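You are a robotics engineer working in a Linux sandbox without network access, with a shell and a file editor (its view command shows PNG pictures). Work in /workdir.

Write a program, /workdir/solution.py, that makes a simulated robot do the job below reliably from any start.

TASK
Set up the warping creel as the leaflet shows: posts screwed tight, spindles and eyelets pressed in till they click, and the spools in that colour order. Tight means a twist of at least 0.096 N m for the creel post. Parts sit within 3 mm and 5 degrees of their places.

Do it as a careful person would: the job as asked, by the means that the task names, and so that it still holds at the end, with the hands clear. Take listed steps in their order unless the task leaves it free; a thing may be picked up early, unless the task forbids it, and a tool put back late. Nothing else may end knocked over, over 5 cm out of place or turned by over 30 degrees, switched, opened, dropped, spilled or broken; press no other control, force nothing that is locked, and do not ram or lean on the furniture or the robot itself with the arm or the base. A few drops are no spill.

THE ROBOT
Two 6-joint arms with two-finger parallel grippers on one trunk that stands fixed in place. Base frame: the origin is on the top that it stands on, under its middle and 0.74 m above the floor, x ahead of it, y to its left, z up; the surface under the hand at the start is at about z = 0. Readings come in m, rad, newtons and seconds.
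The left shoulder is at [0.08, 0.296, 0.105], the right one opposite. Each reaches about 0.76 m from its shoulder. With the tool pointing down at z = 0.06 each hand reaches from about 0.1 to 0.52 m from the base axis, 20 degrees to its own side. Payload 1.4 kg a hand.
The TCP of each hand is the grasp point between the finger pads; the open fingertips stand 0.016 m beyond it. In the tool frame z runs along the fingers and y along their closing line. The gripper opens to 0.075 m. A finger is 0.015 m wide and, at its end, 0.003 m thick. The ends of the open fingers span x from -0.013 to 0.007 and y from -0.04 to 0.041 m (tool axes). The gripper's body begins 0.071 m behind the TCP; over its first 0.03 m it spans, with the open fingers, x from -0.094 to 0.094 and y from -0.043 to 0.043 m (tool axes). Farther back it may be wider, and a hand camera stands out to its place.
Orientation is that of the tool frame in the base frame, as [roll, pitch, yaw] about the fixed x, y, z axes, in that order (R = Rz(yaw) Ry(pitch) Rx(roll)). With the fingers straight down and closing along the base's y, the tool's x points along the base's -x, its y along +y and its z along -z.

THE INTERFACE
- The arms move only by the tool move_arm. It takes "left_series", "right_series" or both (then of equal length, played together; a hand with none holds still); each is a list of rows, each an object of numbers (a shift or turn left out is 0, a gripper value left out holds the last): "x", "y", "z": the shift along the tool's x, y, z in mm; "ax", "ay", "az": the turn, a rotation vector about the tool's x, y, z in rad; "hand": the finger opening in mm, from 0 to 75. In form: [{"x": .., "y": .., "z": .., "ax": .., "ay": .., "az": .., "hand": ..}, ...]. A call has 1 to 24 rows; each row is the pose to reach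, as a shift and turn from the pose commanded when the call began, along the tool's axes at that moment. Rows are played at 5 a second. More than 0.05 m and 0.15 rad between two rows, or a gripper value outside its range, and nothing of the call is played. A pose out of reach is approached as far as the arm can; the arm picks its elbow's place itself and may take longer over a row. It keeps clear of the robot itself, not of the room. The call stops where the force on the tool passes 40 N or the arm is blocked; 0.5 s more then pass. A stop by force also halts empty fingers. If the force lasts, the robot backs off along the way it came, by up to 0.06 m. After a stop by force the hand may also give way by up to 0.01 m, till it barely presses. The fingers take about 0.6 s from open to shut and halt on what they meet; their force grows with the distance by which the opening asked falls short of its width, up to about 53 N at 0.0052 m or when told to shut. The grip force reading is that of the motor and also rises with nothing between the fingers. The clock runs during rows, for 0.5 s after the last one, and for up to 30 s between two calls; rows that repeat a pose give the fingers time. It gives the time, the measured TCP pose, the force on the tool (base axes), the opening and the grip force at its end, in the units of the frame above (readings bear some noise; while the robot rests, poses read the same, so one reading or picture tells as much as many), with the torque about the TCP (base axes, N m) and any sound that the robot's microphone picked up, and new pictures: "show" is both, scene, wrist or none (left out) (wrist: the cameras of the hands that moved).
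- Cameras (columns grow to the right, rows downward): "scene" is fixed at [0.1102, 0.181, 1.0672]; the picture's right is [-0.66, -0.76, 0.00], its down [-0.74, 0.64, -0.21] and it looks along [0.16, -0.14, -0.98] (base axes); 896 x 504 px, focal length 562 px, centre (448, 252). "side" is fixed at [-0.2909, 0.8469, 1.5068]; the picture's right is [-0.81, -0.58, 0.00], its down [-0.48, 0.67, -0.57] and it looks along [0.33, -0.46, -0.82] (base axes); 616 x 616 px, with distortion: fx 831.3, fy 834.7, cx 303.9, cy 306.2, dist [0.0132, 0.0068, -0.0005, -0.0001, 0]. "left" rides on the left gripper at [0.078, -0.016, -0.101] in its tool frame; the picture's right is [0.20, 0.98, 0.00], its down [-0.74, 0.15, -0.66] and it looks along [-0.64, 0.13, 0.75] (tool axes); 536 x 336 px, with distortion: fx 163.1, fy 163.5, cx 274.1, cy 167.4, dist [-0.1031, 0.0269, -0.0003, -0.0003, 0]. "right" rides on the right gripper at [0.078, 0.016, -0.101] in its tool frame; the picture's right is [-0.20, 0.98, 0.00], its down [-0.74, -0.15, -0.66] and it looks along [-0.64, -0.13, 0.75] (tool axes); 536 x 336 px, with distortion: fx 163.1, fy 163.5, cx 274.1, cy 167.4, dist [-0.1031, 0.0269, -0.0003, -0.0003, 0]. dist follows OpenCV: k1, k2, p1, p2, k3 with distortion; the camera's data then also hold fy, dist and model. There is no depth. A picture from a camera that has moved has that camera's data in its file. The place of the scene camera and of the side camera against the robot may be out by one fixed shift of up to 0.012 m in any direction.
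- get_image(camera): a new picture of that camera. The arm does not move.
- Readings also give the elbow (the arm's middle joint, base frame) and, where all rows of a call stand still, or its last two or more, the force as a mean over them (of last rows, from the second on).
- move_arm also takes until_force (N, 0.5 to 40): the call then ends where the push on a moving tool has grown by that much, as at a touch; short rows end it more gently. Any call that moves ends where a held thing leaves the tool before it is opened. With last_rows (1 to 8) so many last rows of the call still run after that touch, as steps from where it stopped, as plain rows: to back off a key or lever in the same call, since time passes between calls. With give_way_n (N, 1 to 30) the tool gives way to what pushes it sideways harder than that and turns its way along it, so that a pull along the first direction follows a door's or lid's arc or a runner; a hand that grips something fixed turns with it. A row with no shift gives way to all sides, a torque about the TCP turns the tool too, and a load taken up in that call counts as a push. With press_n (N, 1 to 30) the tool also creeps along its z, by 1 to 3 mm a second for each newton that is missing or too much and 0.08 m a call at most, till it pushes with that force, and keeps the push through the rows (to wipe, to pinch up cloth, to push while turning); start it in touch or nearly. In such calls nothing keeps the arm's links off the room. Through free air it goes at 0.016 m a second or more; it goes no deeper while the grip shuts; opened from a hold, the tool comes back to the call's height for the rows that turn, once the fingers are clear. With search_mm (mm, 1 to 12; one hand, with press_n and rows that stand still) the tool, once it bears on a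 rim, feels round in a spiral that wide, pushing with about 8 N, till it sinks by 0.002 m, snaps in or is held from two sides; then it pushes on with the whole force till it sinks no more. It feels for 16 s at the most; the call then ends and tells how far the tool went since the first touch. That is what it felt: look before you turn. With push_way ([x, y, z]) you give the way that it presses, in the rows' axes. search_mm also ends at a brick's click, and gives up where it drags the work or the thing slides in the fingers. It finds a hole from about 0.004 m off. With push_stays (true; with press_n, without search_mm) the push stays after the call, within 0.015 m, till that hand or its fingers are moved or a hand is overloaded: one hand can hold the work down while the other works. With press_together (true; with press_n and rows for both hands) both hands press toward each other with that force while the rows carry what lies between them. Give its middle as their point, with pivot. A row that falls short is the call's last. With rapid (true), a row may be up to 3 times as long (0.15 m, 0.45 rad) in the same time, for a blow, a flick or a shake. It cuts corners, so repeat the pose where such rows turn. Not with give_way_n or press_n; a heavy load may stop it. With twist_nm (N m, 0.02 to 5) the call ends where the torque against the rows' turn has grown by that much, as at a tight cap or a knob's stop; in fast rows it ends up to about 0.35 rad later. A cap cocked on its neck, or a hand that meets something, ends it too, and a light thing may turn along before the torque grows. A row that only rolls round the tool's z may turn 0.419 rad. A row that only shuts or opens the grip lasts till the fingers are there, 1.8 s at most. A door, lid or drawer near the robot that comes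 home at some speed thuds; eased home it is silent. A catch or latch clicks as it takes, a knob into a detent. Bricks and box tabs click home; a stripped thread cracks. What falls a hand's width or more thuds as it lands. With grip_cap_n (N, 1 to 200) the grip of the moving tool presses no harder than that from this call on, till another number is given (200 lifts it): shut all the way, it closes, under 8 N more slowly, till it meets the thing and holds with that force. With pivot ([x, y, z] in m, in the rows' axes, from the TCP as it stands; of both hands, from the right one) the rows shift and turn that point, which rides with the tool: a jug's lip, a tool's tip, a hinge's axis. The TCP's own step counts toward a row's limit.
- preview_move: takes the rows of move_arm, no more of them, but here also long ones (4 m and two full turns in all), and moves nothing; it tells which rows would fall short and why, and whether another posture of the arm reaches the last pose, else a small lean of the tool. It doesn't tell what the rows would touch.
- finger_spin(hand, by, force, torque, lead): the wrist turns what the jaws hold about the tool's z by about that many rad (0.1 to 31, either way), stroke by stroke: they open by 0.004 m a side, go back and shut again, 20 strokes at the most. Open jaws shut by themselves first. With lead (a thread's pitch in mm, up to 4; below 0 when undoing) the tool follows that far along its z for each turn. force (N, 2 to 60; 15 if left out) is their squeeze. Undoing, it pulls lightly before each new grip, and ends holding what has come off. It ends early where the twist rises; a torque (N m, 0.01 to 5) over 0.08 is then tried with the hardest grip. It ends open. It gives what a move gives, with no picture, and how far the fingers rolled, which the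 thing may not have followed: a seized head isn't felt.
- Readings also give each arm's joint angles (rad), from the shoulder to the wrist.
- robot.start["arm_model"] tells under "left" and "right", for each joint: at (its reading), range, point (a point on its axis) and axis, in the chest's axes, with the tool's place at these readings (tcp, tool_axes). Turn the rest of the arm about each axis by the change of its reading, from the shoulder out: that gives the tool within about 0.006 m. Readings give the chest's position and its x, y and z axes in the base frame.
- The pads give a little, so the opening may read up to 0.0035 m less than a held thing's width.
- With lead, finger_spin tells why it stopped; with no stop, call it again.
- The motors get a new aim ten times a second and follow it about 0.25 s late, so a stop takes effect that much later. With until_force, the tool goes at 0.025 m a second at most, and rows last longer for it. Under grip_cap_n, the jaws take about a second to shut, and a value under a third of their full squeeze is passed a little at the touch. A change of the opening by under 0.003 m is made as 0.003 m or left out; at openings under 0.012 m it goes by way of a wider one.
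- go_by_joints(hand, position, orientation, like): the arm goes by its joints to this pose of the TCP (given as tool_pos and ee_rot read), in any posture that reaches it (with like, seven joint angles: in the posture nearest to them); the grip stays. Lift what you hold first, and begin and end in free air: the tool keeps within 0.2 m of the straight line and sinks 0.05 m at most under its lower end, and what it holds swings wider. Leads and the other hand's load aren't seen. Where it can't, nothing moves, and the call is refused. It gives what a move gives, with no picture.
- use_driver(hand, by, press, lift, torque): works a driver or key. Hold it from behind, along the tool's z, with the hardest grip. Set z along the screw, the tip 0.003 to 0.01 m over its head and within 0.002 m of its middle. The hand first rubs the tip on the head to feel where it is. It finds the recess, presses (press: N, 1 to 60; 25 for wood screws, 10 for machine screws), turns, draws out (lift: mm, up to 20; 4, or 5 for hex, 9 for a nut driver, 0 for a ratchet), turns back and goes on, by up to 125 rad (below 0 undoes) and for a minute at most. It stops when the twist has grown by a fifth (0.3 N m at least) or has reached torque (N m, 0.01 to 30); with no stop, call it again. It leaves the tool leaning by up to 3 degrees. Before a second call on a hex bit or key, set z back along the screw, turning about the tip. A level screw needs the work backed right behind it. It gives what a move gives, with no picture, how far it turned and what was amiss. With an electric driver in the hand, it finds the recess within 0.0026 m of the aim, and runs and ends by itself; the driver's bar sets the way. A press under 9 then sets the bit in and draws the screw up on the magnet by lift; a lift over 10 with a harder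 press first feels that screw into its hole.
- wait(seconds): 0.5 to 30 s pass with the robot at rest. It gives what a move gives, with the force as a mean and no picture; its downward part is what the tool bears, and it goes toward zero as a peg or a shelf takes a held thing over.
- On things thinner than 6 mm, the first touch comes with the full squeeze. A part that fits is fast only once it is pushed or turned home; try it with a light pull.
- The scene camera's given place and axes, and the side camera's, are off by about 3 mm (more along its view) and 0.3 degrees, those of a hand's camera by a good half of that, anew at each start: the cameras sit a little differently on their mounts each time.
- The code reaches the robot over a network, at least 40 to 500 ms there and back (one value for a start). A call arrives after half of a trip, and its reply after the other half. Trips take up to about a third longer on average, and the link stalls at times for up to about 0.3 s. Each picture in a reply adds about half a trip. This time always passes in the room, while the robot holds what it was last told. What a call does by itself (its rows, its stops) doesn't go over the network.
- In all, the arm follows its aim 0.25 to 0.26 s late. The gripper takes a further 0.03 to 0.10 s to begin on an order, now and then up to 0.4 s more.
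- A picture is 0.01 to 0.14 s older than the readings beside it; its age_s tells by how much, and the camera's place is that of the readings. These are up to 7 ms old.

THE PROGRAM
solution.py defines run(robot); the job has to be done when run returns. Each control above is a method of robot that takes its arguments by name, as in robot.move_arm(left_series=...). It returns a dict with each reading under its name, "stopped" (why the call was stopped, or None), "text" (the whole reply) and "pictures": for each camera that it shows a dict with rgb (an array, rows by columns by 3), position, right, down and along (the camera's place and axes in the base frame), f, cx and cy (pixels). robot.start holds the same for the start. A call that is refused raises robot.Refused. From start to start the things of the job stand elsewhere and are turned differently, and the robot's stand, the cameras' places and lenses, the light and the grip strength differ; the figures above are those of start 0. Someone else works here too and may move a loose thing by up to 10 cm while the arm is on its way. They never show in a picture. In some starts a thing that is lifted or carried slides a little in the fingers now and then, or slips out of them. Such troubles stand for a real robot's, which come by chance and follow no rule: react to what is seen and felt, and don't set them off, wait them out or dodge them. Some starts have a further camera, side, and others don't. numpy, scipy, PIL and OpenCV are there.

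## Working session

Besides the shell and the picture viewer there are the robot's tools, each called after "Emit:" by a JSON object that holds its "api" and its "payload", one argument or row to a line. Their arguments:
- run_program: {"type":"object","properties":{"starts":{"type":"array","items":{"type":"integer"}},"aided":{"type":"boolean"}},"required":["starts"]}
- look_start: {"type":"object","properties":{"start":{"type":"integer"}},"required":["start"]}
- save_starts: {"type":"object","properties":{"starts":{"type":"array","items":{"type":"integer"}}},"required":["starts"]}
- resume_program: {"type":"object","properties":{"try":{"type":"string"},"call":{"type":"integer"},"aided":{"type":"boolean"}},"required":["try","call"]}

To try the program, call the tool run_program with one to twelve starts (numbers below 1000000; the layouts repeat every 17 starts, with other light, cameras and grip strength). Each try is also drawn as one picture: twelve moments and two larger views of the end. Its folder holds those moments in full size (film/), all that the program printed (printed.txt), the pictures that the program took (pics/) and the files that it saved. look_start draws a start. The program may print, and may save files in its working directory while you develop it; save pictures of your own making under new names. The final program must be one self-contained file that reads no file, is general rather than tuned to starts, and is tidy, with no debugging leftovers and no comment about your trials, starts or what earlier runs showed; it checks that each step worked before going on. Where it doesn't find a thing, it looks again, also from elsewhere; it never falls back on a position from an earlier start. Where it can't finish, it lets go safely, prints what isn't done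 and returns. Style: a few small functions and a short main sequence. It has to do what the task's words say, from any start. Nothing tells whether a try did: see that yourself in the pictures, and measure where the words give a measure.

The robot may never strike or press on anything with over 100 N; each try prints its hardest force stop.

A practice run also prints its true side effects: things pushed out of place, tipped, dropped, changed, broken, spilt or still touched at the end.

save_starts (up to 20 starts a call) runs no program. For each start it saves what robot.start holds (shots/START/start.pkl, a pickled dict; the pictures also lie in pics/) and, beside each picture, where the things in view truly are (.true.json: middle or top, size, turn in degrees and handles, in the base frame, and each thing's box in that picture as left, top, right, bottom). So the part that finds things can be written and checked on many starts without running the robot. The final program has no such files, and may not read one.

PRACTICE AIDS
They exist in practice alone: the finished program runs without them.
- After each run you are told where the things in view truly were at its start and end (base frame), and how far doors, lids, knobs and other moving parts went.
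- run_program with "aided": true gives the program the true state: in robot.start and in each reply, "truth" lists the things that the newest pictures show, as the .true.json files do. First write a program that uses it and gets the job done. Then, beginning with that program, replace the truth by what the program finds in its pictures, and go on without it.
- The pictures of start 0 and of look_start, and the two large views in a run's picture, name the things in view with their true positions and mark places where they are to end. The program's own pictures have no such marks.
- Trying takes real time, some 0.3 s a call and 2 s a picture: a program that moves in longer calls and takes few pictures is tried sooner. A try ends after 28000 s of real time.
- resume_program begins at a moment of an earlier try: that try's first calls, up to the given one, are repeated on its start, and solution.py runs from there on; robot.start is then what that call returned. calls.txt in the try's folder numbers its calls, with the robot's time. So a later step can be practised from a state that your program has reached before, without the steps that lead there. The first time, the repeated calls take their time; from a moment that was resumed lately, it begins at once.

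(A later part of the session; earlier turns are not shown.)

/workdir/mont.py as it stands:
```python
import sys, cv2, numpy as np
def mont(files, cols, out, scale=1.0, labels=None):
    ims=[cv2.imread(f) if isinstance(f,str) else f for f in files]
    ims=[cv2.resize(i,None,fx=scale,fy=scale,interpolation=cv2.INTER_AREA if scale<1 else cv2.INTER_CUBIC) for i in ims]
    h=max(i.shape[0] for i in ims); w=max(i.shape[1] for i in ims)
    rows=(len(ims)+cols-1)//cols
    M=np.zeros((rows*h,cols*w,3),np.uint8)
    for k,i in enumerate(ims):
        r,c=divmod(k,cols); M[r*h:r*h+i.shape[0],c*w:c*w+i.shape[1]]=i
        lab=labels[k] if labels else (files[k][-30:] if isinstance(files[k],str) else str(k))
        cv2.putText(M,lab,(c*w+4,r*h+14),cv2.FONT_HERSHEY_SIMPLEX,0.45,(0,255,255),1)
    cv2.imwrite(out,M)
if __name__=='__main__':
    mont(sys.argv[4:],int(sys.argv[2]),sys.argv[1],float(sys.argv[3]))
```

Emit:
{"api": "run_program", "payload": {
  "starts": [110,111,112,113,114,115,116,117,118,119,121,123]
}}

```text
start 110: the program ran to its end; ended at 2037 s after 996 calls; force stops 1, the hardest at 40 N; side effects: none; picture: runs/043_start110/film.png
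truly, at the start (base frame, m): warp spool middle [0.42, -0.308, 0.044], turned -177.0 degrees; warp spool middle [0.317, -0.215, 0.044], turned -90.0 degrees; warp spool middle [0.412, -0.215, 0.044], turned -90.0 degrees; warp spool middle [0.346, -0.291, 0.044], turned 156.0 degrees; guide rail middle [0.357, 0.426, 0.018], turned 0.0 degrees; creel spindle middle [0.178, 0.269, 0.017], turned -139.0 degrees; creel spindle middle [0.426, 0.489, 0.016], turned 63.0 degrees; creel spindle middle [0.329, 0.23, 0.011], turned -81.0 degrees; creel spindle middle [0.312, 0.36, 0.067], turned -90.0 degrees; creel post middle [0.402, 0.29, 0.104], turned -90.0 degrees; creel post middle [0.402, 0.36, 0.104], turned -90.0 degrees; guide eyelet middle [0.31, -0.362, 0.018], turned 147.0 degrees; guide eyelet middle [0.269, -0.223, 0.018], turned -95.0 degrees; guide eyelet middle [0.289, -0.283, 0.017], turned -13.0 degrees; guide eyelet middle [0.3, -0.168, 0.017], turned -10.0 degrees; spool board middle [0.337, -0.26, 0.013], turned -90.0 degrees
truly, at the end (base frame, m): warp spool middle [0.338, 0.149, 0.075], turned -114.0 degrees; warp spool middle [0.338, 0.084, 0.075], turned -55.0 degrees; warp spool middle [0.336, 0.017, 0.075], turned -4.0 degrees; warp spool middle [0.336, -0.049, 0.075], turned 134.0 degrees; guide rail middle [0.338, 0.05, 0.193], turned -91.0 degrees; creel spindle middle [0.338, 0.082, 0.072], turned -68.0 degrees; creel spindle middle [0.337, 0.016, 0.072], turned 10.0 degrees; creel spindle middle [0.336, -0.05, 0.072], turned 24.0 degrees; creel spindle middle [0.339, 0.148, 0.072], turned -5.0 degrees; creel post middle [0.34, 0.191, 0.109], turned -127.0 degrees; creel post middle [0.336, -0.093, 0.109], turned 130.0 degrees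; guide eyelet middle [0.337, -0.049, 0.202], turned -102.0 degrees; guide eyelet middle [0.34, 0.149, 0.202], turned -50.0 degrees; guide eyelet middle [0.338, 0.017, 0.202], turned -170.0 degrees; guide eyelet middle [0.339, 0.083, 0.202], turned -162.0 degrees; spindle board middle [0.357, 0.36, 0.014], turned -90.0 degrees
The creel is set up.

start 111: the program ran to its end; ended at 1769 s after 843 calls; force stops 0; side effects: none; picture: runs/043_start111/film.png
truly, at the start (base frame, m): warp spool middle [0.44, -0.236, 0.044], turned 49.0 degrees; warp spool middle [0.334, -0.202, 0.044], turned -90.0 degrees; warp spool middle [0.454, -0.074, 0.036], turned 141.0 degrees; warp spool middle [0.317, -0.338, 0.044], turned 44.0 degrees; guide rail middle [0.357, 0.426, 0.018], turned 0.0 degrees; creel spindle middle [0.396, 0.234, 0.016], turned -105.0 degrees; creel spindle middle [0.226, 0.222, 0.018], turned -62.0 degrees; creel spindle middle [0.322, 0.534, 0.011], turned -123.0 degrees; creel spindle middle [0.309, 0.229, 0.011], turned -98.0 degrees; creel post middle [0.402, 0.29, 0.104], turned -90.0 degrees; creel post middle [0.402, 0.36, 0.104], turned -90.0 degrees; guide eyelet middle [0.385, -0.302, 0.018], turned -31.0 degrees; guide eyelet middle [0.267, -0.18, 0.018], turned 86.0 degrees; guide eyelet middle [0.275, -0.278, 0.018], turned 122.0 degrees; guide eyelet middle [0.226, -0.325, 0.025], turned -91.0 degrees; spindle board middle [0.357, 0.36, 0.014], turned -90.0 degrees
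truly, at the end (base frame, m): warp spool middle [0.334, 0.147, 0.075], turned 34.0 degrees; warp spool middle [0.33, 0.081, 0.075], turned 4.0 degrees; warp spool middle [0.324, 0.015, 0.075], turned 147.0 degrees; warp spool middle [0.32, -0.051, 0.075], turned 61.0 degrees; guide rail middle [0.328, 0.049, 0.193], turned -94.0 degrees; creel spindle middle [0.321, -0.051, 0.072], turned 124.0 degrees; creel spindle middle [0.33, 0.081, 0.072], turned 161.0 degrees; creel spindle middle [0.334, 0.147, 0.072], turned -87.0 degrees; creel spindle middle [0.325, 0.015, 0.072], turned 93.0 degrees; creel post middle [0.337, 0.19, 0.109], turned -114.0 degrees; creel post middle [0.318, -0.094, 0.109], turned -130.0 degrees; guide eyelet middle [0.326, 0.016, 0.202], turned 153.0 degrees; guide eyelet middle [0.321, -0.05, 0.202], turned 164.0 degrees; guide eyelet middle [0.33, 0.082, 0.202], turned -165.0 degrees; guide eyelet middle [0.334, 0.147, 0.202], turned -13.0 degrees; spindle board middle [0.357, 0.36, 0.014], turned -90.0 degrees
The creel is set up.

start 112: the program ran to its end; ended at 2182 s after 1014 calls; force stops 0; side effects: none; picture: runs/043_start112/film.png
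truly, at the start (base frame, m): warp spool middle [0.287, -0.081, 0.044], turned 3.0 degrees; warp spool middle [0.217, 0.035, 0.044], turned -90.0 degrees; warp spool middle [0.31, 0.064, 0.044], turned 31.0 degrees; warp spool middle [0.206, -0.054, 0.044], turned -168.0 degrees; guide rail middle [0.257, 0.676, 0.018], turned 0.0 degrees; creel spindle middle [0.202, 0.827, 0.011], turned -151.0 degrees; creel spindle middle [0.216, 0.725, 0.016], turned 32.0 degrees; creel spindle middle [0.119, 0.475, 0.015], turned -33.0 degrees; creel spindle middle [0.365, 0.49, 0.017], turned -49.0 degrees; creel post middle [0.302, 0.54, 0.104], turned -90.0 degrees; creel post middle [0.302, 0.61, 0.104], turned -90.0 degrees; guide eyelet middle [0.177, 0.089, 0.019], turned -120.0 degrees; guide eyelet middle [0.168, 0.041, 0.017], turned -31.0 degrees; guide eyelet middle [0.312, 0.003, 0.018], turned -26.0 degrees; guide eyelet middle [0.144, -0.109, 0.02], turned 85.0 degrees; towel middle [0.361, -0.262, 0.02], its own corners [[0.415, -0.348, 0.001], [0.41, -0.25, 0.001], [0.322, -0.195, 0.001], [0.294, -0.266, 0.001]], 17% lying open
truly, at the end (base frame, m): warp spool middle [0.24, 0.399, 0.075], turned 91.0 degrees; warp spool middle [0.24, 0.334, 0.075], turned -18.0 degrees; warp spool middle [0.24, 0.267, 0.075], turned -45.0 degrees; warp spool middle [0.239, 0.201, 0.075], turned 167.0 degrees; guide rail middle [0.239, 0.301, 0.193], turned -90.0 degrees; creel spindle middle [0.24, 0.399, 0.072], turned -34.0 degrees; creel spindle middle [0.239, 0.333, 0.072], turned 118.0 degrees; creel spindle middle [0.238, 0.201, 0.072], turned 177.0 degrees; creel spindle middle [0.239, 0.267, 0.072], turned -58.0 degrees; creel post middle [0.24, 0.442, 0.109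], turned -101.0 degrees; creel post middle [0.238, 0.158, 0.109], turned -162.0 degrees; guide eyelet middle [0.239, 0.334, 0.202], turned -82.0 degrees; guide eyelet middle [0.24, 0.4, 0.202], turned -155.0 degrees; guide eyelet middle [0.239, 0.268, 0.202], turned 170.0 degrees; guide eyelet middle [0.239, 0.202, 0.202], turned -152.0 degrees; creel base middle [0.239, 0.3, 0.017], turned -90.0 degrees
The creel is set up.

start 113: the program ran to its end; ended at 2390 s after 974 calls; force stops 0; side effects: none; picture: runs/043_start113/film.png
truly, at the start (base frame, m): warp spool middle [0.392, -0.24, 0.044], turned -73.0 degrees; warp spool middle [0.354, -0.119, 0.044], turned -149.0 degrees; warp spool middle [0.469, 0.013, 0.036], turned 168.0 degrees; warp spool middle [0.442, -0.146, 0.044], turned 20.0 degrees; guide rail middle [0.357, 0.526, 0.018], turned 0.0 degrees; creel spindle middle [0.221, 0.345, 0.017], turned -36.0 degrees; creel spindle middle [0.199, 0.425, 0.021], turned -79.0 degrees; creel spindle middle [0.461, 0.332, 0.016], turned -4.0 degrees; creel spindle middle [0.382, 0.586, 0.016], turned 78.0 degrees; creel post middle [0.402, 0.39, 0.104], turned -90.0 degrees; creel post middle [0.402, 0.46, 0.104], turned -90.0 degrees; guide eyelet middle [0.28, -0.123, 0.017], turned 144.0 degrees; guide eyelet middle [0.295, -0.028, 0.009], turned 92.0 degrees; guide eyelet middle [0.271, -0.187, 0.018], turned 92.0 degrees; guide eyelet middle [0.239, -0.034, 0.01], turned 178.0 degrees; towel middle [0.461, -0.412, 0.02], its own corners [[0.515, -0.498, 0.001], [0.51, -0.4, 0.001], [0.422, -0.345, 0.001], [0.394, -0.416, 0.001]], 17% lying open
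truly, at the end (base frame, m): warp spool middle [0.341, 0.249, 0.075], turned 37.0 degrees; warp spool middle [0.34, 0.182, 0.075], turned -162.0 degrees; warp spool middle [0.34, 0.116, 0.075], turned -170.0 degrees; warp spool middle [0.34, 0.05, 0.075], turned -25.0 degrees; guide rail middle [0.34, 0.15, 0.193], turned -90.0 degrees; creel spindle middle [0.341, 0.249, 0.072], turned -171.0 degrees; creel spindle middle [0.34, 0.051, 0.072], turned -46.0 degrees; creel spindle middle [0.34, 0.117, 0.072], turned 4.0 degrees; creel spindle middle [0.34, 0.183, 0.072], turned -174.0 degrees; creel post middle [0.341, 0.292, 0.109], turned -67.0 degrees; creel post middle [0.339, 0.008, 0.109], turned 174.0 degrees; guide eyelet middle [0.339, 0.117, 0.202], turned -179.0 degrees; guide eyelet middle [0.34, 0.183, 0.202], turned 88.0 degrees; guide eyelet middle [0.339, 0.051, 0.202], turned -143.0 degrees; guide eyelet middle [0.34, 0.249, 0.202], turned 168.0 degrees; spindle board middle [0.358, 0.46, 0.014], turned -90.0 degrees
The creel is set up.

start 114: the program ran to its end; ended at 2331 s after 1047 calls; force stops 1, the hardest at 40 N; side effects: none; picture: runs/043_start114/film.png
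truly, at the start (base frame, m): warp spool middle [0.36, 0.043, 0.044], turned -149.0 degrees; warp spool middle [0.413, 0.192, 0.036], turned 159.0 degrees; warp spool middle [0.355, 0.119, 0.044], turned 72.0 degrees; warp spool middle [0.28, -0.028, 0.044], turned -2.0 degrees; guide rail middle [0.307, 0.726, 0.018], turned 0.0 degrees; creel spindle middle [0.196, 0.822, 0.011], turned -66.0 degrees; creel spindle middle [0.362, 0.781, 0.015], turned 171.0 degrees; creel spindle middle [0.285, 0.786, 0.017], turned 81.0 degrees; creel spindle middle [0.12, 0.639, 0.016], turned 136.0 degrees; creel post middle [0.352, 0.59, 0.104], turned -90.0 degrees; creel post middle [0.352, 0.66, 0.104], turned -90.0 degrees; guide eyelet middle [0.407, -0.032, 0.017], turned 56.0 degrees; guide eyelet middle [0.17, 0.145, 0.022], turned -126.0 degrees; guide eyelet middle [0.182, 0.017, 0.025], turned -90.0 degrees; guide eyelet middle [0.265, 0.031, 0.018], turned 139.0 degrees; towel middle [0.411, -0.212, 0.02], its own corners [[0.465, -0.298, 0.001], [0.46, -0.2, 0.001], [0.372, -0.145, 0.001], [0.344, -0.216, 0.001]], 17% lying open
truly, at the end (base frame, m): warp spool middle [0.289, 0.448, 0.075], turned -101.0 degrees; warp spool middle [0.287, 0.383, 0.075], turned -173.0 degrees; warp spool middle [0.286, 0.318, 0.075], turned 121.0 degrees; warp spool middle [0.286, 0.251, 0.075], turned -28.0 degrees; guide rail middle [0.288, 0.35, 0.193], turned 89.0 degrees; creel spindle middle [0.286, 0.251, 0.072], turned -13.0 degrees; creel spindle middle [0.289, 0.449, 0.072], turned -150.0 degrees; creel spindle middle [0.288, 0.383, 0.072], turned 174.0 degrees; creel spindle middle [0.287, 0.317, 0.072], turned -37.0 degrees; creel post middle [0.29, 0.492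, 0.109], turned -115.0 degrees; creel post middle [0.285, 0.208, 0.109], turned -154.0 degrees; guide eyelet middle [0.289, 0.383, 0.202], turned 102.0 degrees; guide eyelet middle [0.29, 0.449, 0.202], turned -170.0 degrees; guide eyelet middle [0.286, 0.251, 0.202], turned 60.0 degrees; guide eyelet middle [0.288, 0.317, 0.202], turned 140.0 degrees; creel base middle [0.288, 0.35, 0.017], turned -91.0 degrees
The creel is set up.

start 115: the program ran to its end; ended at 2020 s after 912 calls; force stops 0; side effects: none; picture: runs/043_start115/film.png
truly, at the start (base frame, m): warp spool middle [0.362, -0.205, 0.044], turned -90.0 degrees; warp spool middle [0.279, -0.129, 0.044], turned 2.0 degrees; warp spool middle [0.359, -0.079, 0.044], turned 109.0 degrees; warp spool middle [0.267, -0.205, 0.044], turned -90.0 degrees; guide rail middle [0.307, 0.526, 0.018], turned 0.0 degrees; creel spindle middle [0.415, 0.451, 0.019], turned -50.0 degrees; creel spindle middle [0.373, 0.324, 0.011], turned -108.0 degrees; creel spindle middle [0.268, 0.33, 0.011], turned -104.0 degrees; creel spindle middle [0.262, 0.46, 0.067], turned -90.0 degrees; creel post middle [0.352, 0.39, 0.104], turned -90.0 degrees; creel post middle [0.352, 0.46, 0.104], turned -90.0 degrees; guide eyelet middle [0.184, -0.038, 0.009], turned -132.0 degrees; guide eyelet middle [0.247, -0.241, 0.017], turned 49.0 degrees; guide eyelet middle [0.208, -0.015, 0.009], turned -16.0 degrees; guide eyelet middle [0.339, -0.253, 0.017], turned 88.0 degrees; spindle board middle [0.307, 0.46, 0.014], turned -90.0 degrees
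truly, at the end (base frame, m): warp spool middle [0.295, 0.243, 0.075], turned -43.0 degrees; warp spool middle [0.299, 0.176, 0.075], turned 14.0 degrees; warp spool middle [0.302, 0.109, 0.075], turned 112.0 degrees; warp spool middle [0.306, 0.044, 0.075], turned -128.0 degrees; guide rail middle [0.301, 0.144, 0.193], turned 93.0 degrees; creel spindle middle [0.303, 0.11, 0.072], turned 180.0 degrees; creel spindle middle [0.299, 0.176, 0.072], turned -29.0 degrees; creel spindle middle [0.306, 0.044, 0.072], turned 128.0 degrees; creel spindle middle [0.296, 0.242, 0.072], turned 54.0 degrees; creel post middle [0.293, 0.285, 0.109], turned -74.0 degrees; creel post middle [0.309, 0.001, 0.109], turned -148.0 degrees; guide eyelet middle [0.299, 0.177, 0.202], turned 127.0 degrees; guide eyelet middle [0.303, 0.111, 0.202], turned 180.0 degrees; guide eyelet middle [0.295, 0.242, 0.202], turned 42.0 degrees; guide eyelet middle [0.307, 0.045, 0.202], turned 150.0 degrees; spindle board middle [0.307, 0.46, 0.014], turned -90.0 degrees
The creel is set up.

start 116: the program ran to its end; ended at 2170 s after 939 calls; force stops 0; side effects: none; picture: runs/043_start116/film.png
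truly, at the start (base frame, m): warp spool middle [0.329, -0.039, 0.044], turned 86.0 degrees; warp spool middle [0.266, 0.031, 0.044], turned -94.0 degrees; warp spool middle [0.36, 0.055, 0.044], turned 128.0 degrees; warp spool middle [0.26, -0.059, 0.044], turned -94.0 degrees; guide rail middle [0.307, 0.676, 0.018], turned 0.0 degrees; creel spindle middle [0.232, 0.764, 0.011], turned -95.0 degrees; creel spindle middle [0.303, 0.752, 0.016], turned 31.0 degrees; creel spindle middle [0.124, 0.591, 0.011], turned -176.0 degrees; creel spindle middle [0.436, 0.544, 0.02], turned -61.0 degrees; creel post middle [0.352, 0.54, 0.104], turned -90.0 degrees; creel post middle [0.352, 0.61, 0.104], turned -90.0 degrees; guide eyelet middle [0.317, -0.098, 0.018], turned 19.0 degrees; guide eyelet middle [0.214, 0.144, 0.01], turned -128.0 degrees; guide eyelet middle [0.204, -0.083, 0.018], turned -87.0 degrees; guide eyelet middle [0.209, 0.005, 0.018], turned -91.0 degrees; towel middle [0.411, -0.262, 0.02], its own corners [[0.465, -0.348, 0.001], [0.46, -0.25, 0.001], [0.372, -0.195, 0.001], [0.344, -0.266, 0.001]], 17% lying open
truly, at the end (base frame, m): warp spool middle [0.289, 0.398, 0.075], turned 142.0 degrees; warp spool middle [0.291, 0.333, 0.075], turned 108.0 degrees; warp spool middle [0.291, 0.265, 0.075], turned 178.0 degrees; warp spool middle [0.292, 0.199, 0.075], turned -149.0 degrees; guide rail middle [0.291, 0.299, 0.193], turned -89.0 degrees; creel spindle middle [0.29, 0.332, 0.072], turned 37.0 degrees; creel spindle middle [0.291, 0.266, 0.072], turned 96.0 degrees; creel spindle middle [0.29, 0.398, 0.072], turned -83.0 degrees; creel spindle middle [0.292, 0.2, 0.072], turned 156.0 degrees; creel post middle [0.29, 0.441,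 0.109], turned -131.0 degrees; creel post middle [0.292, 0.157, 0.109], turned -117.0 degrees; guide eyelet middle [0.292, 0.2, 0.202], turned -166.0 degrees; guide eyelet middle [0.29, 0.398, 0.202], turned 164.0 degrees; guide eyelet middle [0.291, 0.332, 0.202], turned 160.0 degrees; guide eyelet middle [0.291, 0.266, 0.202], turned 159.0 degrees; creel base middle [0.291, 0.299, 0.017], turned -90.0 degrees
The creel is set up.

start 117: the program ran to its end; ended at 2825 s after 1364 calls; force stops 1, the hardest at 40 N; side effects: none; picture: runs/043_start117/film.png
truly, at the start (base frame, m): warp spool middle [0.361, 0.02, 0.044], turned 56.0 degrees; warp spool middle [0.279, 0.095, 0.044], turned -85.0 degrees; warp spool middle [0.401, 0.119, 0.044], turned -41.0 degrees; warp spool middle [0.287, 0.005, 0.044], turned -85.0 degrees; guide rail middle [0.307, 0.726, 0.018], turned 0.0 degrees; creel spindle middle [0.417, 0.635, 0.019], turned -60.0 degrees; creel spindle middle [0.228, 0.784, 0.016], turned 75.0 degrees; creel spindle middle [0.096, 0.584, 0.011], turned -18.0 degrees; creel spindle middle [0.387, 0.782, 0.018], turned 153.0 degrees; creel post middle [0.352, 0.59, 0.104], turned -90.0 degrees; creel post middle [0.352, 0.66, 0.104], turned -90.0 degrees; guide eyelet middle [0.217, 0.141, 0.018], turned -79.0 degrees; guide eyelet middle [0.196, 0.066, 0.025], turned -85.0 degrees; guide eyelet middle [0.23, 0.085, 0.017], turned 48.0 degrees; guide eyelet middle [0.24, -0.026, 0.017], turned 5.0 degrees; towel middle [0.411, -0.212, 0.02], its own corners [[0.465, -0.298, 0.001], [0.46, -0.2, 0.001], [0.372, -0.145, 0.001], [0.344, -0.216, 0.001]], 17% lying open
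truly, at the end (base frame, m): warp spool middle [0.284, 0.452, 0.075], turned 104.0 degrees; warp spool middle [0.282, 0.387, 0.075], turned 161.0 degrees; warp spool middle [0.279, 0.321, 0.075], turned 10.0 degrees; warp spool middle [0.274, 0.255, 0.075], turned -81.0 degrees; guide rail middle [0.28, 0.353, 0.193], turned 87.0 degrees; creel spindle middle [0.275, 0.254, 0.072], turned -166.0 degrees; creel spindle middle [0.281, 0.386, 0.072], turned 119.0 degrees; creel spindle middle [0.285, 0.452, 0.072], turned -66.0 degrees; creel spindle middle [0.278, 0.32, 0.072], turned -118.0 degrees; creel post middle [0.287, 0.495, 0.109], turned -133.0 degrees; creel post middle [0.272, 0.211, 0.109], turned 180.0 degrees; guide eyelet middle [0.282, 0.386, 0.202], turned -160.0 degrees; guide eyelet middle [0.285, 0.452, 0.202], turned 60.0 degrees; guide eyelet middle [0.275, 0.254, 0.202], turned -141.0 degrees; guide eyelet middle [0.278, 0.32, 0.202], turned -166.0 degrees; creel base middle [0.28, 0.353, 0.017], turned -93.0 degrees
The creel is set up.

start 118: the program ran to its end; ended at 2231 s after 940 calls; force stops 1, the hardest at 40 N; side effects: none; picture: runs/043_start118/film.png
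truly, at the start (base frame, m): warp spool middle [0.412, -0.155, 0.044], turned -90.0 degrees; warp spool middle [0.329, -0.038, 0.044], turned -96.0 degrees; warp spool middle [0.431, -0.057, 0.044], turned 71.0 degrees; warp spool middle [0.317, -0.155, 0.044], turned -90.0 degrees; guide rail middle [0.359, 0.566, 0.018], turned -174.0 degrees; creel spindle middle [0.371, 0.374, 0.011], turned -94.0 degrees; creel spindle middle [0.348, 0.635, 0.011], turned 61.0 degrees; creel spindle middle [0.494, 0.481, 0.017], turned -93.0 degrees; creel spindle middle [0.197, 0.389, 0.017], turned -37.0 degrees; creel post middle [0.402, 0.44, 0.104], turned -90.0 degrees; creel post middle [0.402, 0.51, 0.104], turned -90.0 degrees; guide eyelet middle [0.27, -0.15, 0.017], turned 69.0 degrees; guide eyelet middle [0.3, -0.086, 0.018], turned 76.0 degrees; guide eyelet middle [0.329, -0.195, 0.017], turned 99.0 degrees; guide eyelet middle [0.231, 0.016, 0.01], turned -3.0 degrees; towel middle [0.461, -0.362, 0.02], its own corners [[0.515, -0.448, 0.001], [0.51, -0.35, 0.001], [0.422, -0.295, 0.001], [0.394, -0.366, 0.001]], 17% lying open
truly, at the end (base frame, m): warp spool middle [0.338, 0.297, 0.075], turned 0.0 degrees; warp spool middle [0.338, 0.231, 0.075], turned -130.0 degrees; warp spool middle [0.337, 0.165, 0.075], turned 45.0 degrees; warp spool middle [0.337, 0.099, 0.075], turned -79.0 degrees; guide rail middle [0.338, 0.199, 0.193], turned 90.0 degrees; creel spindle middle [0.337, 0.1, 0.072], turned 77.0 degrees; creel spindle middle [0.338, 0.166, 0.072], turned 170.0 degrees; creel spindle middle [0.338, 0.232, 0.072], turned -161.0 degrees; creel spindle middle [0.338, 0.298, 0.072], turned -167.0 degrees; creel post middle [0.338, 0.341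, 0.109], turned -148.0 degrees; creel post middle [0.337, 0.057, 0.109], turned 163.0 degrees; guide eyelet middle [0.338, 0.298, 0.202], turned -169.0 degrees; guide eyelet middle [0.338, 0.166, 0.202], turned 11.0 degrees; guide eyelet middle [0.338, 0.232, 0.202], turned 95.0 degrees; guide eyelet middle [0.338, 0.1, 0.202], turned 148.0 degrees; spindle board middle [0.358, 0.512, 0.014], turned -90.0 degrees
The creel is set up.

start 119: the program ran to its end; ended at 2041 s after 971 calls; force stops 0; side effects: none; picture: runs/043_start119/film.png
truly, at the start (base frame, m): warp spool middle [0.43, -0.31, 0.044], turned 59.0 degrees; warp spool middle [0.343, -0.199, 0.044], turned 158.0 degrees; warp spool middle [0.435, -0.202, 0.044], turned -52.0 degrees; warp spool middle [0.293, -0.294, 0.044], turned -45.0 degrees; guide rail middle [0.357, 0.426, 0.018], turned 0.0 degrees; creel spindle middle [0.152, 0.308, 0.011], turned 86.0 degrees; creel spindle middle [0.508, 0.374, 0.019], turned -67.0 degrees; creel spindle middle [0.198, 0.225, 0.011], turned -96.0 degrees; creel spindle middle [0.148, 0.362, 0.011], turned 86.0 degrees; creel post middle [0.402, 0.29, 0.104], turned -90.0 degrees; creel post middle [0.402, 0.36, 0.104], turned -90.0 degrees; guide eyelet middle [0.217, -0.13, 0.01], turned 179.0 degrees; guide eyelet middle [0.306, -0.354, 0.018], turned 89.0 degrees; guide eyelet middle [0.229, -0.366, 0.022], turned 147.0 degrees; guide eyelet middle [0.153, -0.209, 0.009], turned 77.0 degrees; spool board middle [0.337, -0.26, 0.013], turned -90.0 degrees
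truly, at the end (base frame, m): warp spool middle [0.336, 0.15, 0.075], turned 93.0 degrees; warp spool middle [0.335, 0.084, 0.075], turned 120.0 degrees; warp spool middle [0.331, 0.017, 0.075], turned -146.0 degrees; warp spool middle [0.33, -0.051, 0.075], turned -46.0 degrees; guide rail middle [0.333, 0.05, 0.193], turned -92.0 degrees; creel spindle middle [0.337, 0.149, 0.072], turned -5.0 degrees; creel spindle middle [0.334, 0.083, 0.072], turned -128.0 degrees; creel spindle middle [0.332, 0.017, 0.072], turned 146.0 degrees; creel spindle middle [0.33, -0.049, 0.072], turned -99.0 degrees; creel post middle [0.338, 0.192, 0.109], turned -124.0 degrees; creel post middle [0.329, -0.092, 0.109], turned -148.0 degrees; guide eyelet middle [0.334, 0.083, 0.202], turned -169.0 degrees; guide eyelet middle [0.33, -0.049, 0.202], turned -91.0 degrees; guide eyelet middle [0.332, 0.017, 0.202], turned 32.0 degrees; guide eyelet middle [0.336, 0.149, 0.202], turned 42.0 degrees; spindle board middle [0.357, 0.36, 0.014], turned -90.0 degrees
The creel is set up.

start 121: the program ran to its end; ended at 1858 s after 896 calls; force stops 0; side effects: none; picture: runs/043_start121/film.png
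truly, at the start (base frame, m): warp spool middle [0.429, -0.241, 0.044], turned 36.0 degrees; warp spool middle [0.456, -0.009, 0.036], turned 11.0 degrees; warp spool middle [0.412, -0.115, 0.044], turned -90.0 degrees; warp spool middle [0.342, -0.16, 0.044], turned -71.0 degrees; guide rail middle [0.357, 0.526, 0.018], turned 0.0 degrees; creel spindle middle [0.286, 0.63, 0.011], turned -119.0 degrees; creel spindle middle [0.199, 0.349, 0.018], turned -142.0 degrees; creel spindle middle [0.377, 0.592, 0.016], turned 22.0 degrees; creel spindle middle [0.435, 0.595, 0.011], turned 71.0 degrees; creel post middle [0.402, 0.39, 0.104], turned -90.0 degrees; creel post middle [0.402, 0.46, 0.104], turned -90.0 degrees; guide eyelet middle [0.209, -0.035, 0.01], turned -1.0 degrees; guide eyelet middle [0.293, -0.1, 0.018], turned -21.0 degrees; guide eyelet middle [0.232, -0.183, 0.025], turned -90.0 degrees; guide eyelet middle [0.265, -0.249, 0.018], turned 73.0 degrees; spindle board middle [0.357, 0.46, 0.014], turned -90.0 degrees
truly, at the end (base frame, m): warp spool middle [0.337, 0.25, 0.075], turned 115.0 degrees; warp spool middle [0.338, 0.182, 0.075], turned 37.0 degrees; warp spool middle [0.337, 0.118, 0.075], turned -107.0 degrees; warp spool middle [0.338, 0.052, 0.075], turned -135.0 degrees; guide rail middle [0.337, 0.151, 0.193], turned -90.0 degrees; creel spindle middle [0.338, 0.117, 0.072], turned 168.0 degrees; creel spindle middle [0.338, 0.183, 0.072], turned -172.0 degrees; creel spindle middle [0.338, 0.051, 0.072], turned 22.0 degrees; creel spindle middle [0.337, 0.249, 0.072], turned 137.0 degrees; creel post middle [0.337, 0.292, 0.109], turned -80.0 degrees; creel post middle [0.338, 0.008, 0.109], turned -164.0 degrees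; guide eyelet middle [0.338, 0.25, 0.202], turned -127.0 degrees; guide eyelet middle [0.337, 0.184, 0.202], turned 169.0 degrees; guide eyelet middle [0.337, 0.118, 0.202], turned -123.0 degrees; guide eyelet middle [0.337, 0.052, 0.202], turned -82.0 degrees; spindle board middle [0.357, 0.46, 0.014], turned -90.0 degrees
The creel is set up.

start 123: the program ran to its end; ended at 2754 s after 1220 calls; force stops 0; side effects: none; picture: runs/043_start123/film.png
truly, at the start (base frame, m): warp spool middle [0.365, -0.194, 0.044], turned -86.0 degrees; warp spool middle [0.277, -0.078, 0.044], turned -19.0 degrees; warp spool middle [0.378, -0.106, 0.044], turned 17.0 degrees; warp spool middle [0.269, -0.237, 0.044], turned 79.0 degrees; guide rail middle [0.307, 0.526, 0.018], turned 0.0 degrees; creel spindle middle [0.267, 0.581, 0.017], turned 72.0 degrees; creel spindle middle [0.429, 0.456, 0.02], turned -45.0 degrees; creel spindle middle [0.156, 0.407, 0.02], turned 34.0 degrees; creel spindle middle [0.262, 0.46, 0.067], turned -90.0 degrees; creel post middle [0.352, 0.39, 0.104], turned -90.0 degrees; creel post middle [0.352, 0.46, 0.104], turned -90.0 degrees; guide eyelet middle [0.347, -0.224, 0.017], turned 105.0 degrees; guide eyelet middle [0.322, -0.217, 0.017], turned -5.0 degrees; guide eyelet middle [0.247, -0.175, 0.018], turned -114.0 degrees; guide eyelet middle [0.294, -0.151, 0.018], turned 174.0 degrees; towel middle [0.411, -0.412, 0.02], its own corners [[0.465, -0.498, 0.001], [0.46, -0.4, 0.001], [0.372, -0.345, 0.001], [0.344, -0.416, 0.001]], 17% lying open
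truly, at the end (base frame, m): warp spool middle [0.292, 0.248, 0.075], turned -71.0 degrees; warp spool middle [0.29, 0.183, 0.075], turned -75.0 degrees; warp spool middle [0.291, 0.116, 0.075], turned -10.0 degrees; warp spool middle [0.29, 0.051, 0.075], turned 35.0 degrees; guide rail middle [0.291, 0.15, 0.193], turned -91.0 degrees; creel spindle middle [0.29, 0.117, 0.072], turned 166.0 degrees; creel spindle middle [0.291, 0.183, 0.072], turned -132.0 degrees; creel spindle middle [0.289, 0.051, 0.072], turned 174.0 degrees; creel spindle middle [0.291, 0.249, 0.072], turned -1.0 degrees; creel post middle [0.292, 0.292, 0.109], turned -135.0 degrees; creel post middle [0.288, 0.008, 0.109], turned -170.0 degrees; guide eyelet middle [0.289, 0.051, 0.202], turned -4.0 degrees; guide eyelet middle [0.292, 0.249, 0.202], turned -170.0 degrees; guide eyelet middle [0.29, 0.117, 0.202], turned 146.0 degrees; guide eyelet middle [0.291, 0.183, 0.202], turned -164.0 degrees; spindle board middle [0.307, 0.46, 0.014], turned -90.0 degrees
The creel is set up.
```

```bash
cd /workdir; ls runs/043_start110/film; for n in 110 114 117 118; do grep -vn "move_arm$\|get_image$" runs/043_start$n/calls.txt | head -5; done; python - <<'EOF'
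import glob,cv2
from mont import mont
fs=[sorted(glob.glob('runs/043_start%d/film/*.png'%n))[-1] for n in [110,111,112,113,114,115,116,117,118,119,121,123]]
print(cv2.imread(fs[0]).shape, cv2.imread('runs/043_start110/film.png').shape)
mont(fs,3,'v/m.png',1.0)
EOF
```

```text
00_0s.png
01_93s.png
02_134s.png
03_218s.png
04_349s.png
05_529s.png
06_723s.png
07_991s.png
08_1222s.png
09_1507s.png
10_1711s.png
11_2037s.png
339:339 789.2 s go_by_joints
347:347 805.1 s go_by_joints
224:224 615.1 s go_by_joints
261:261 721.0 s go_by_joints
815:815 1856.3 s go_by_joints
820:820 1863.6 s go_by_joints
252:252 675.0 s go_by_joints
254:254 676.8 s go_by_joints
256:256 678.5 s go_by_joints
258:258 680.2 s go_by_joints
260:260 682.0 s go_by_joints
390:390 1016.7 s go_by_joints
423:423 1089.6 s go_by_joints
(400, 640, 3) (1000, 1280, 3)
```

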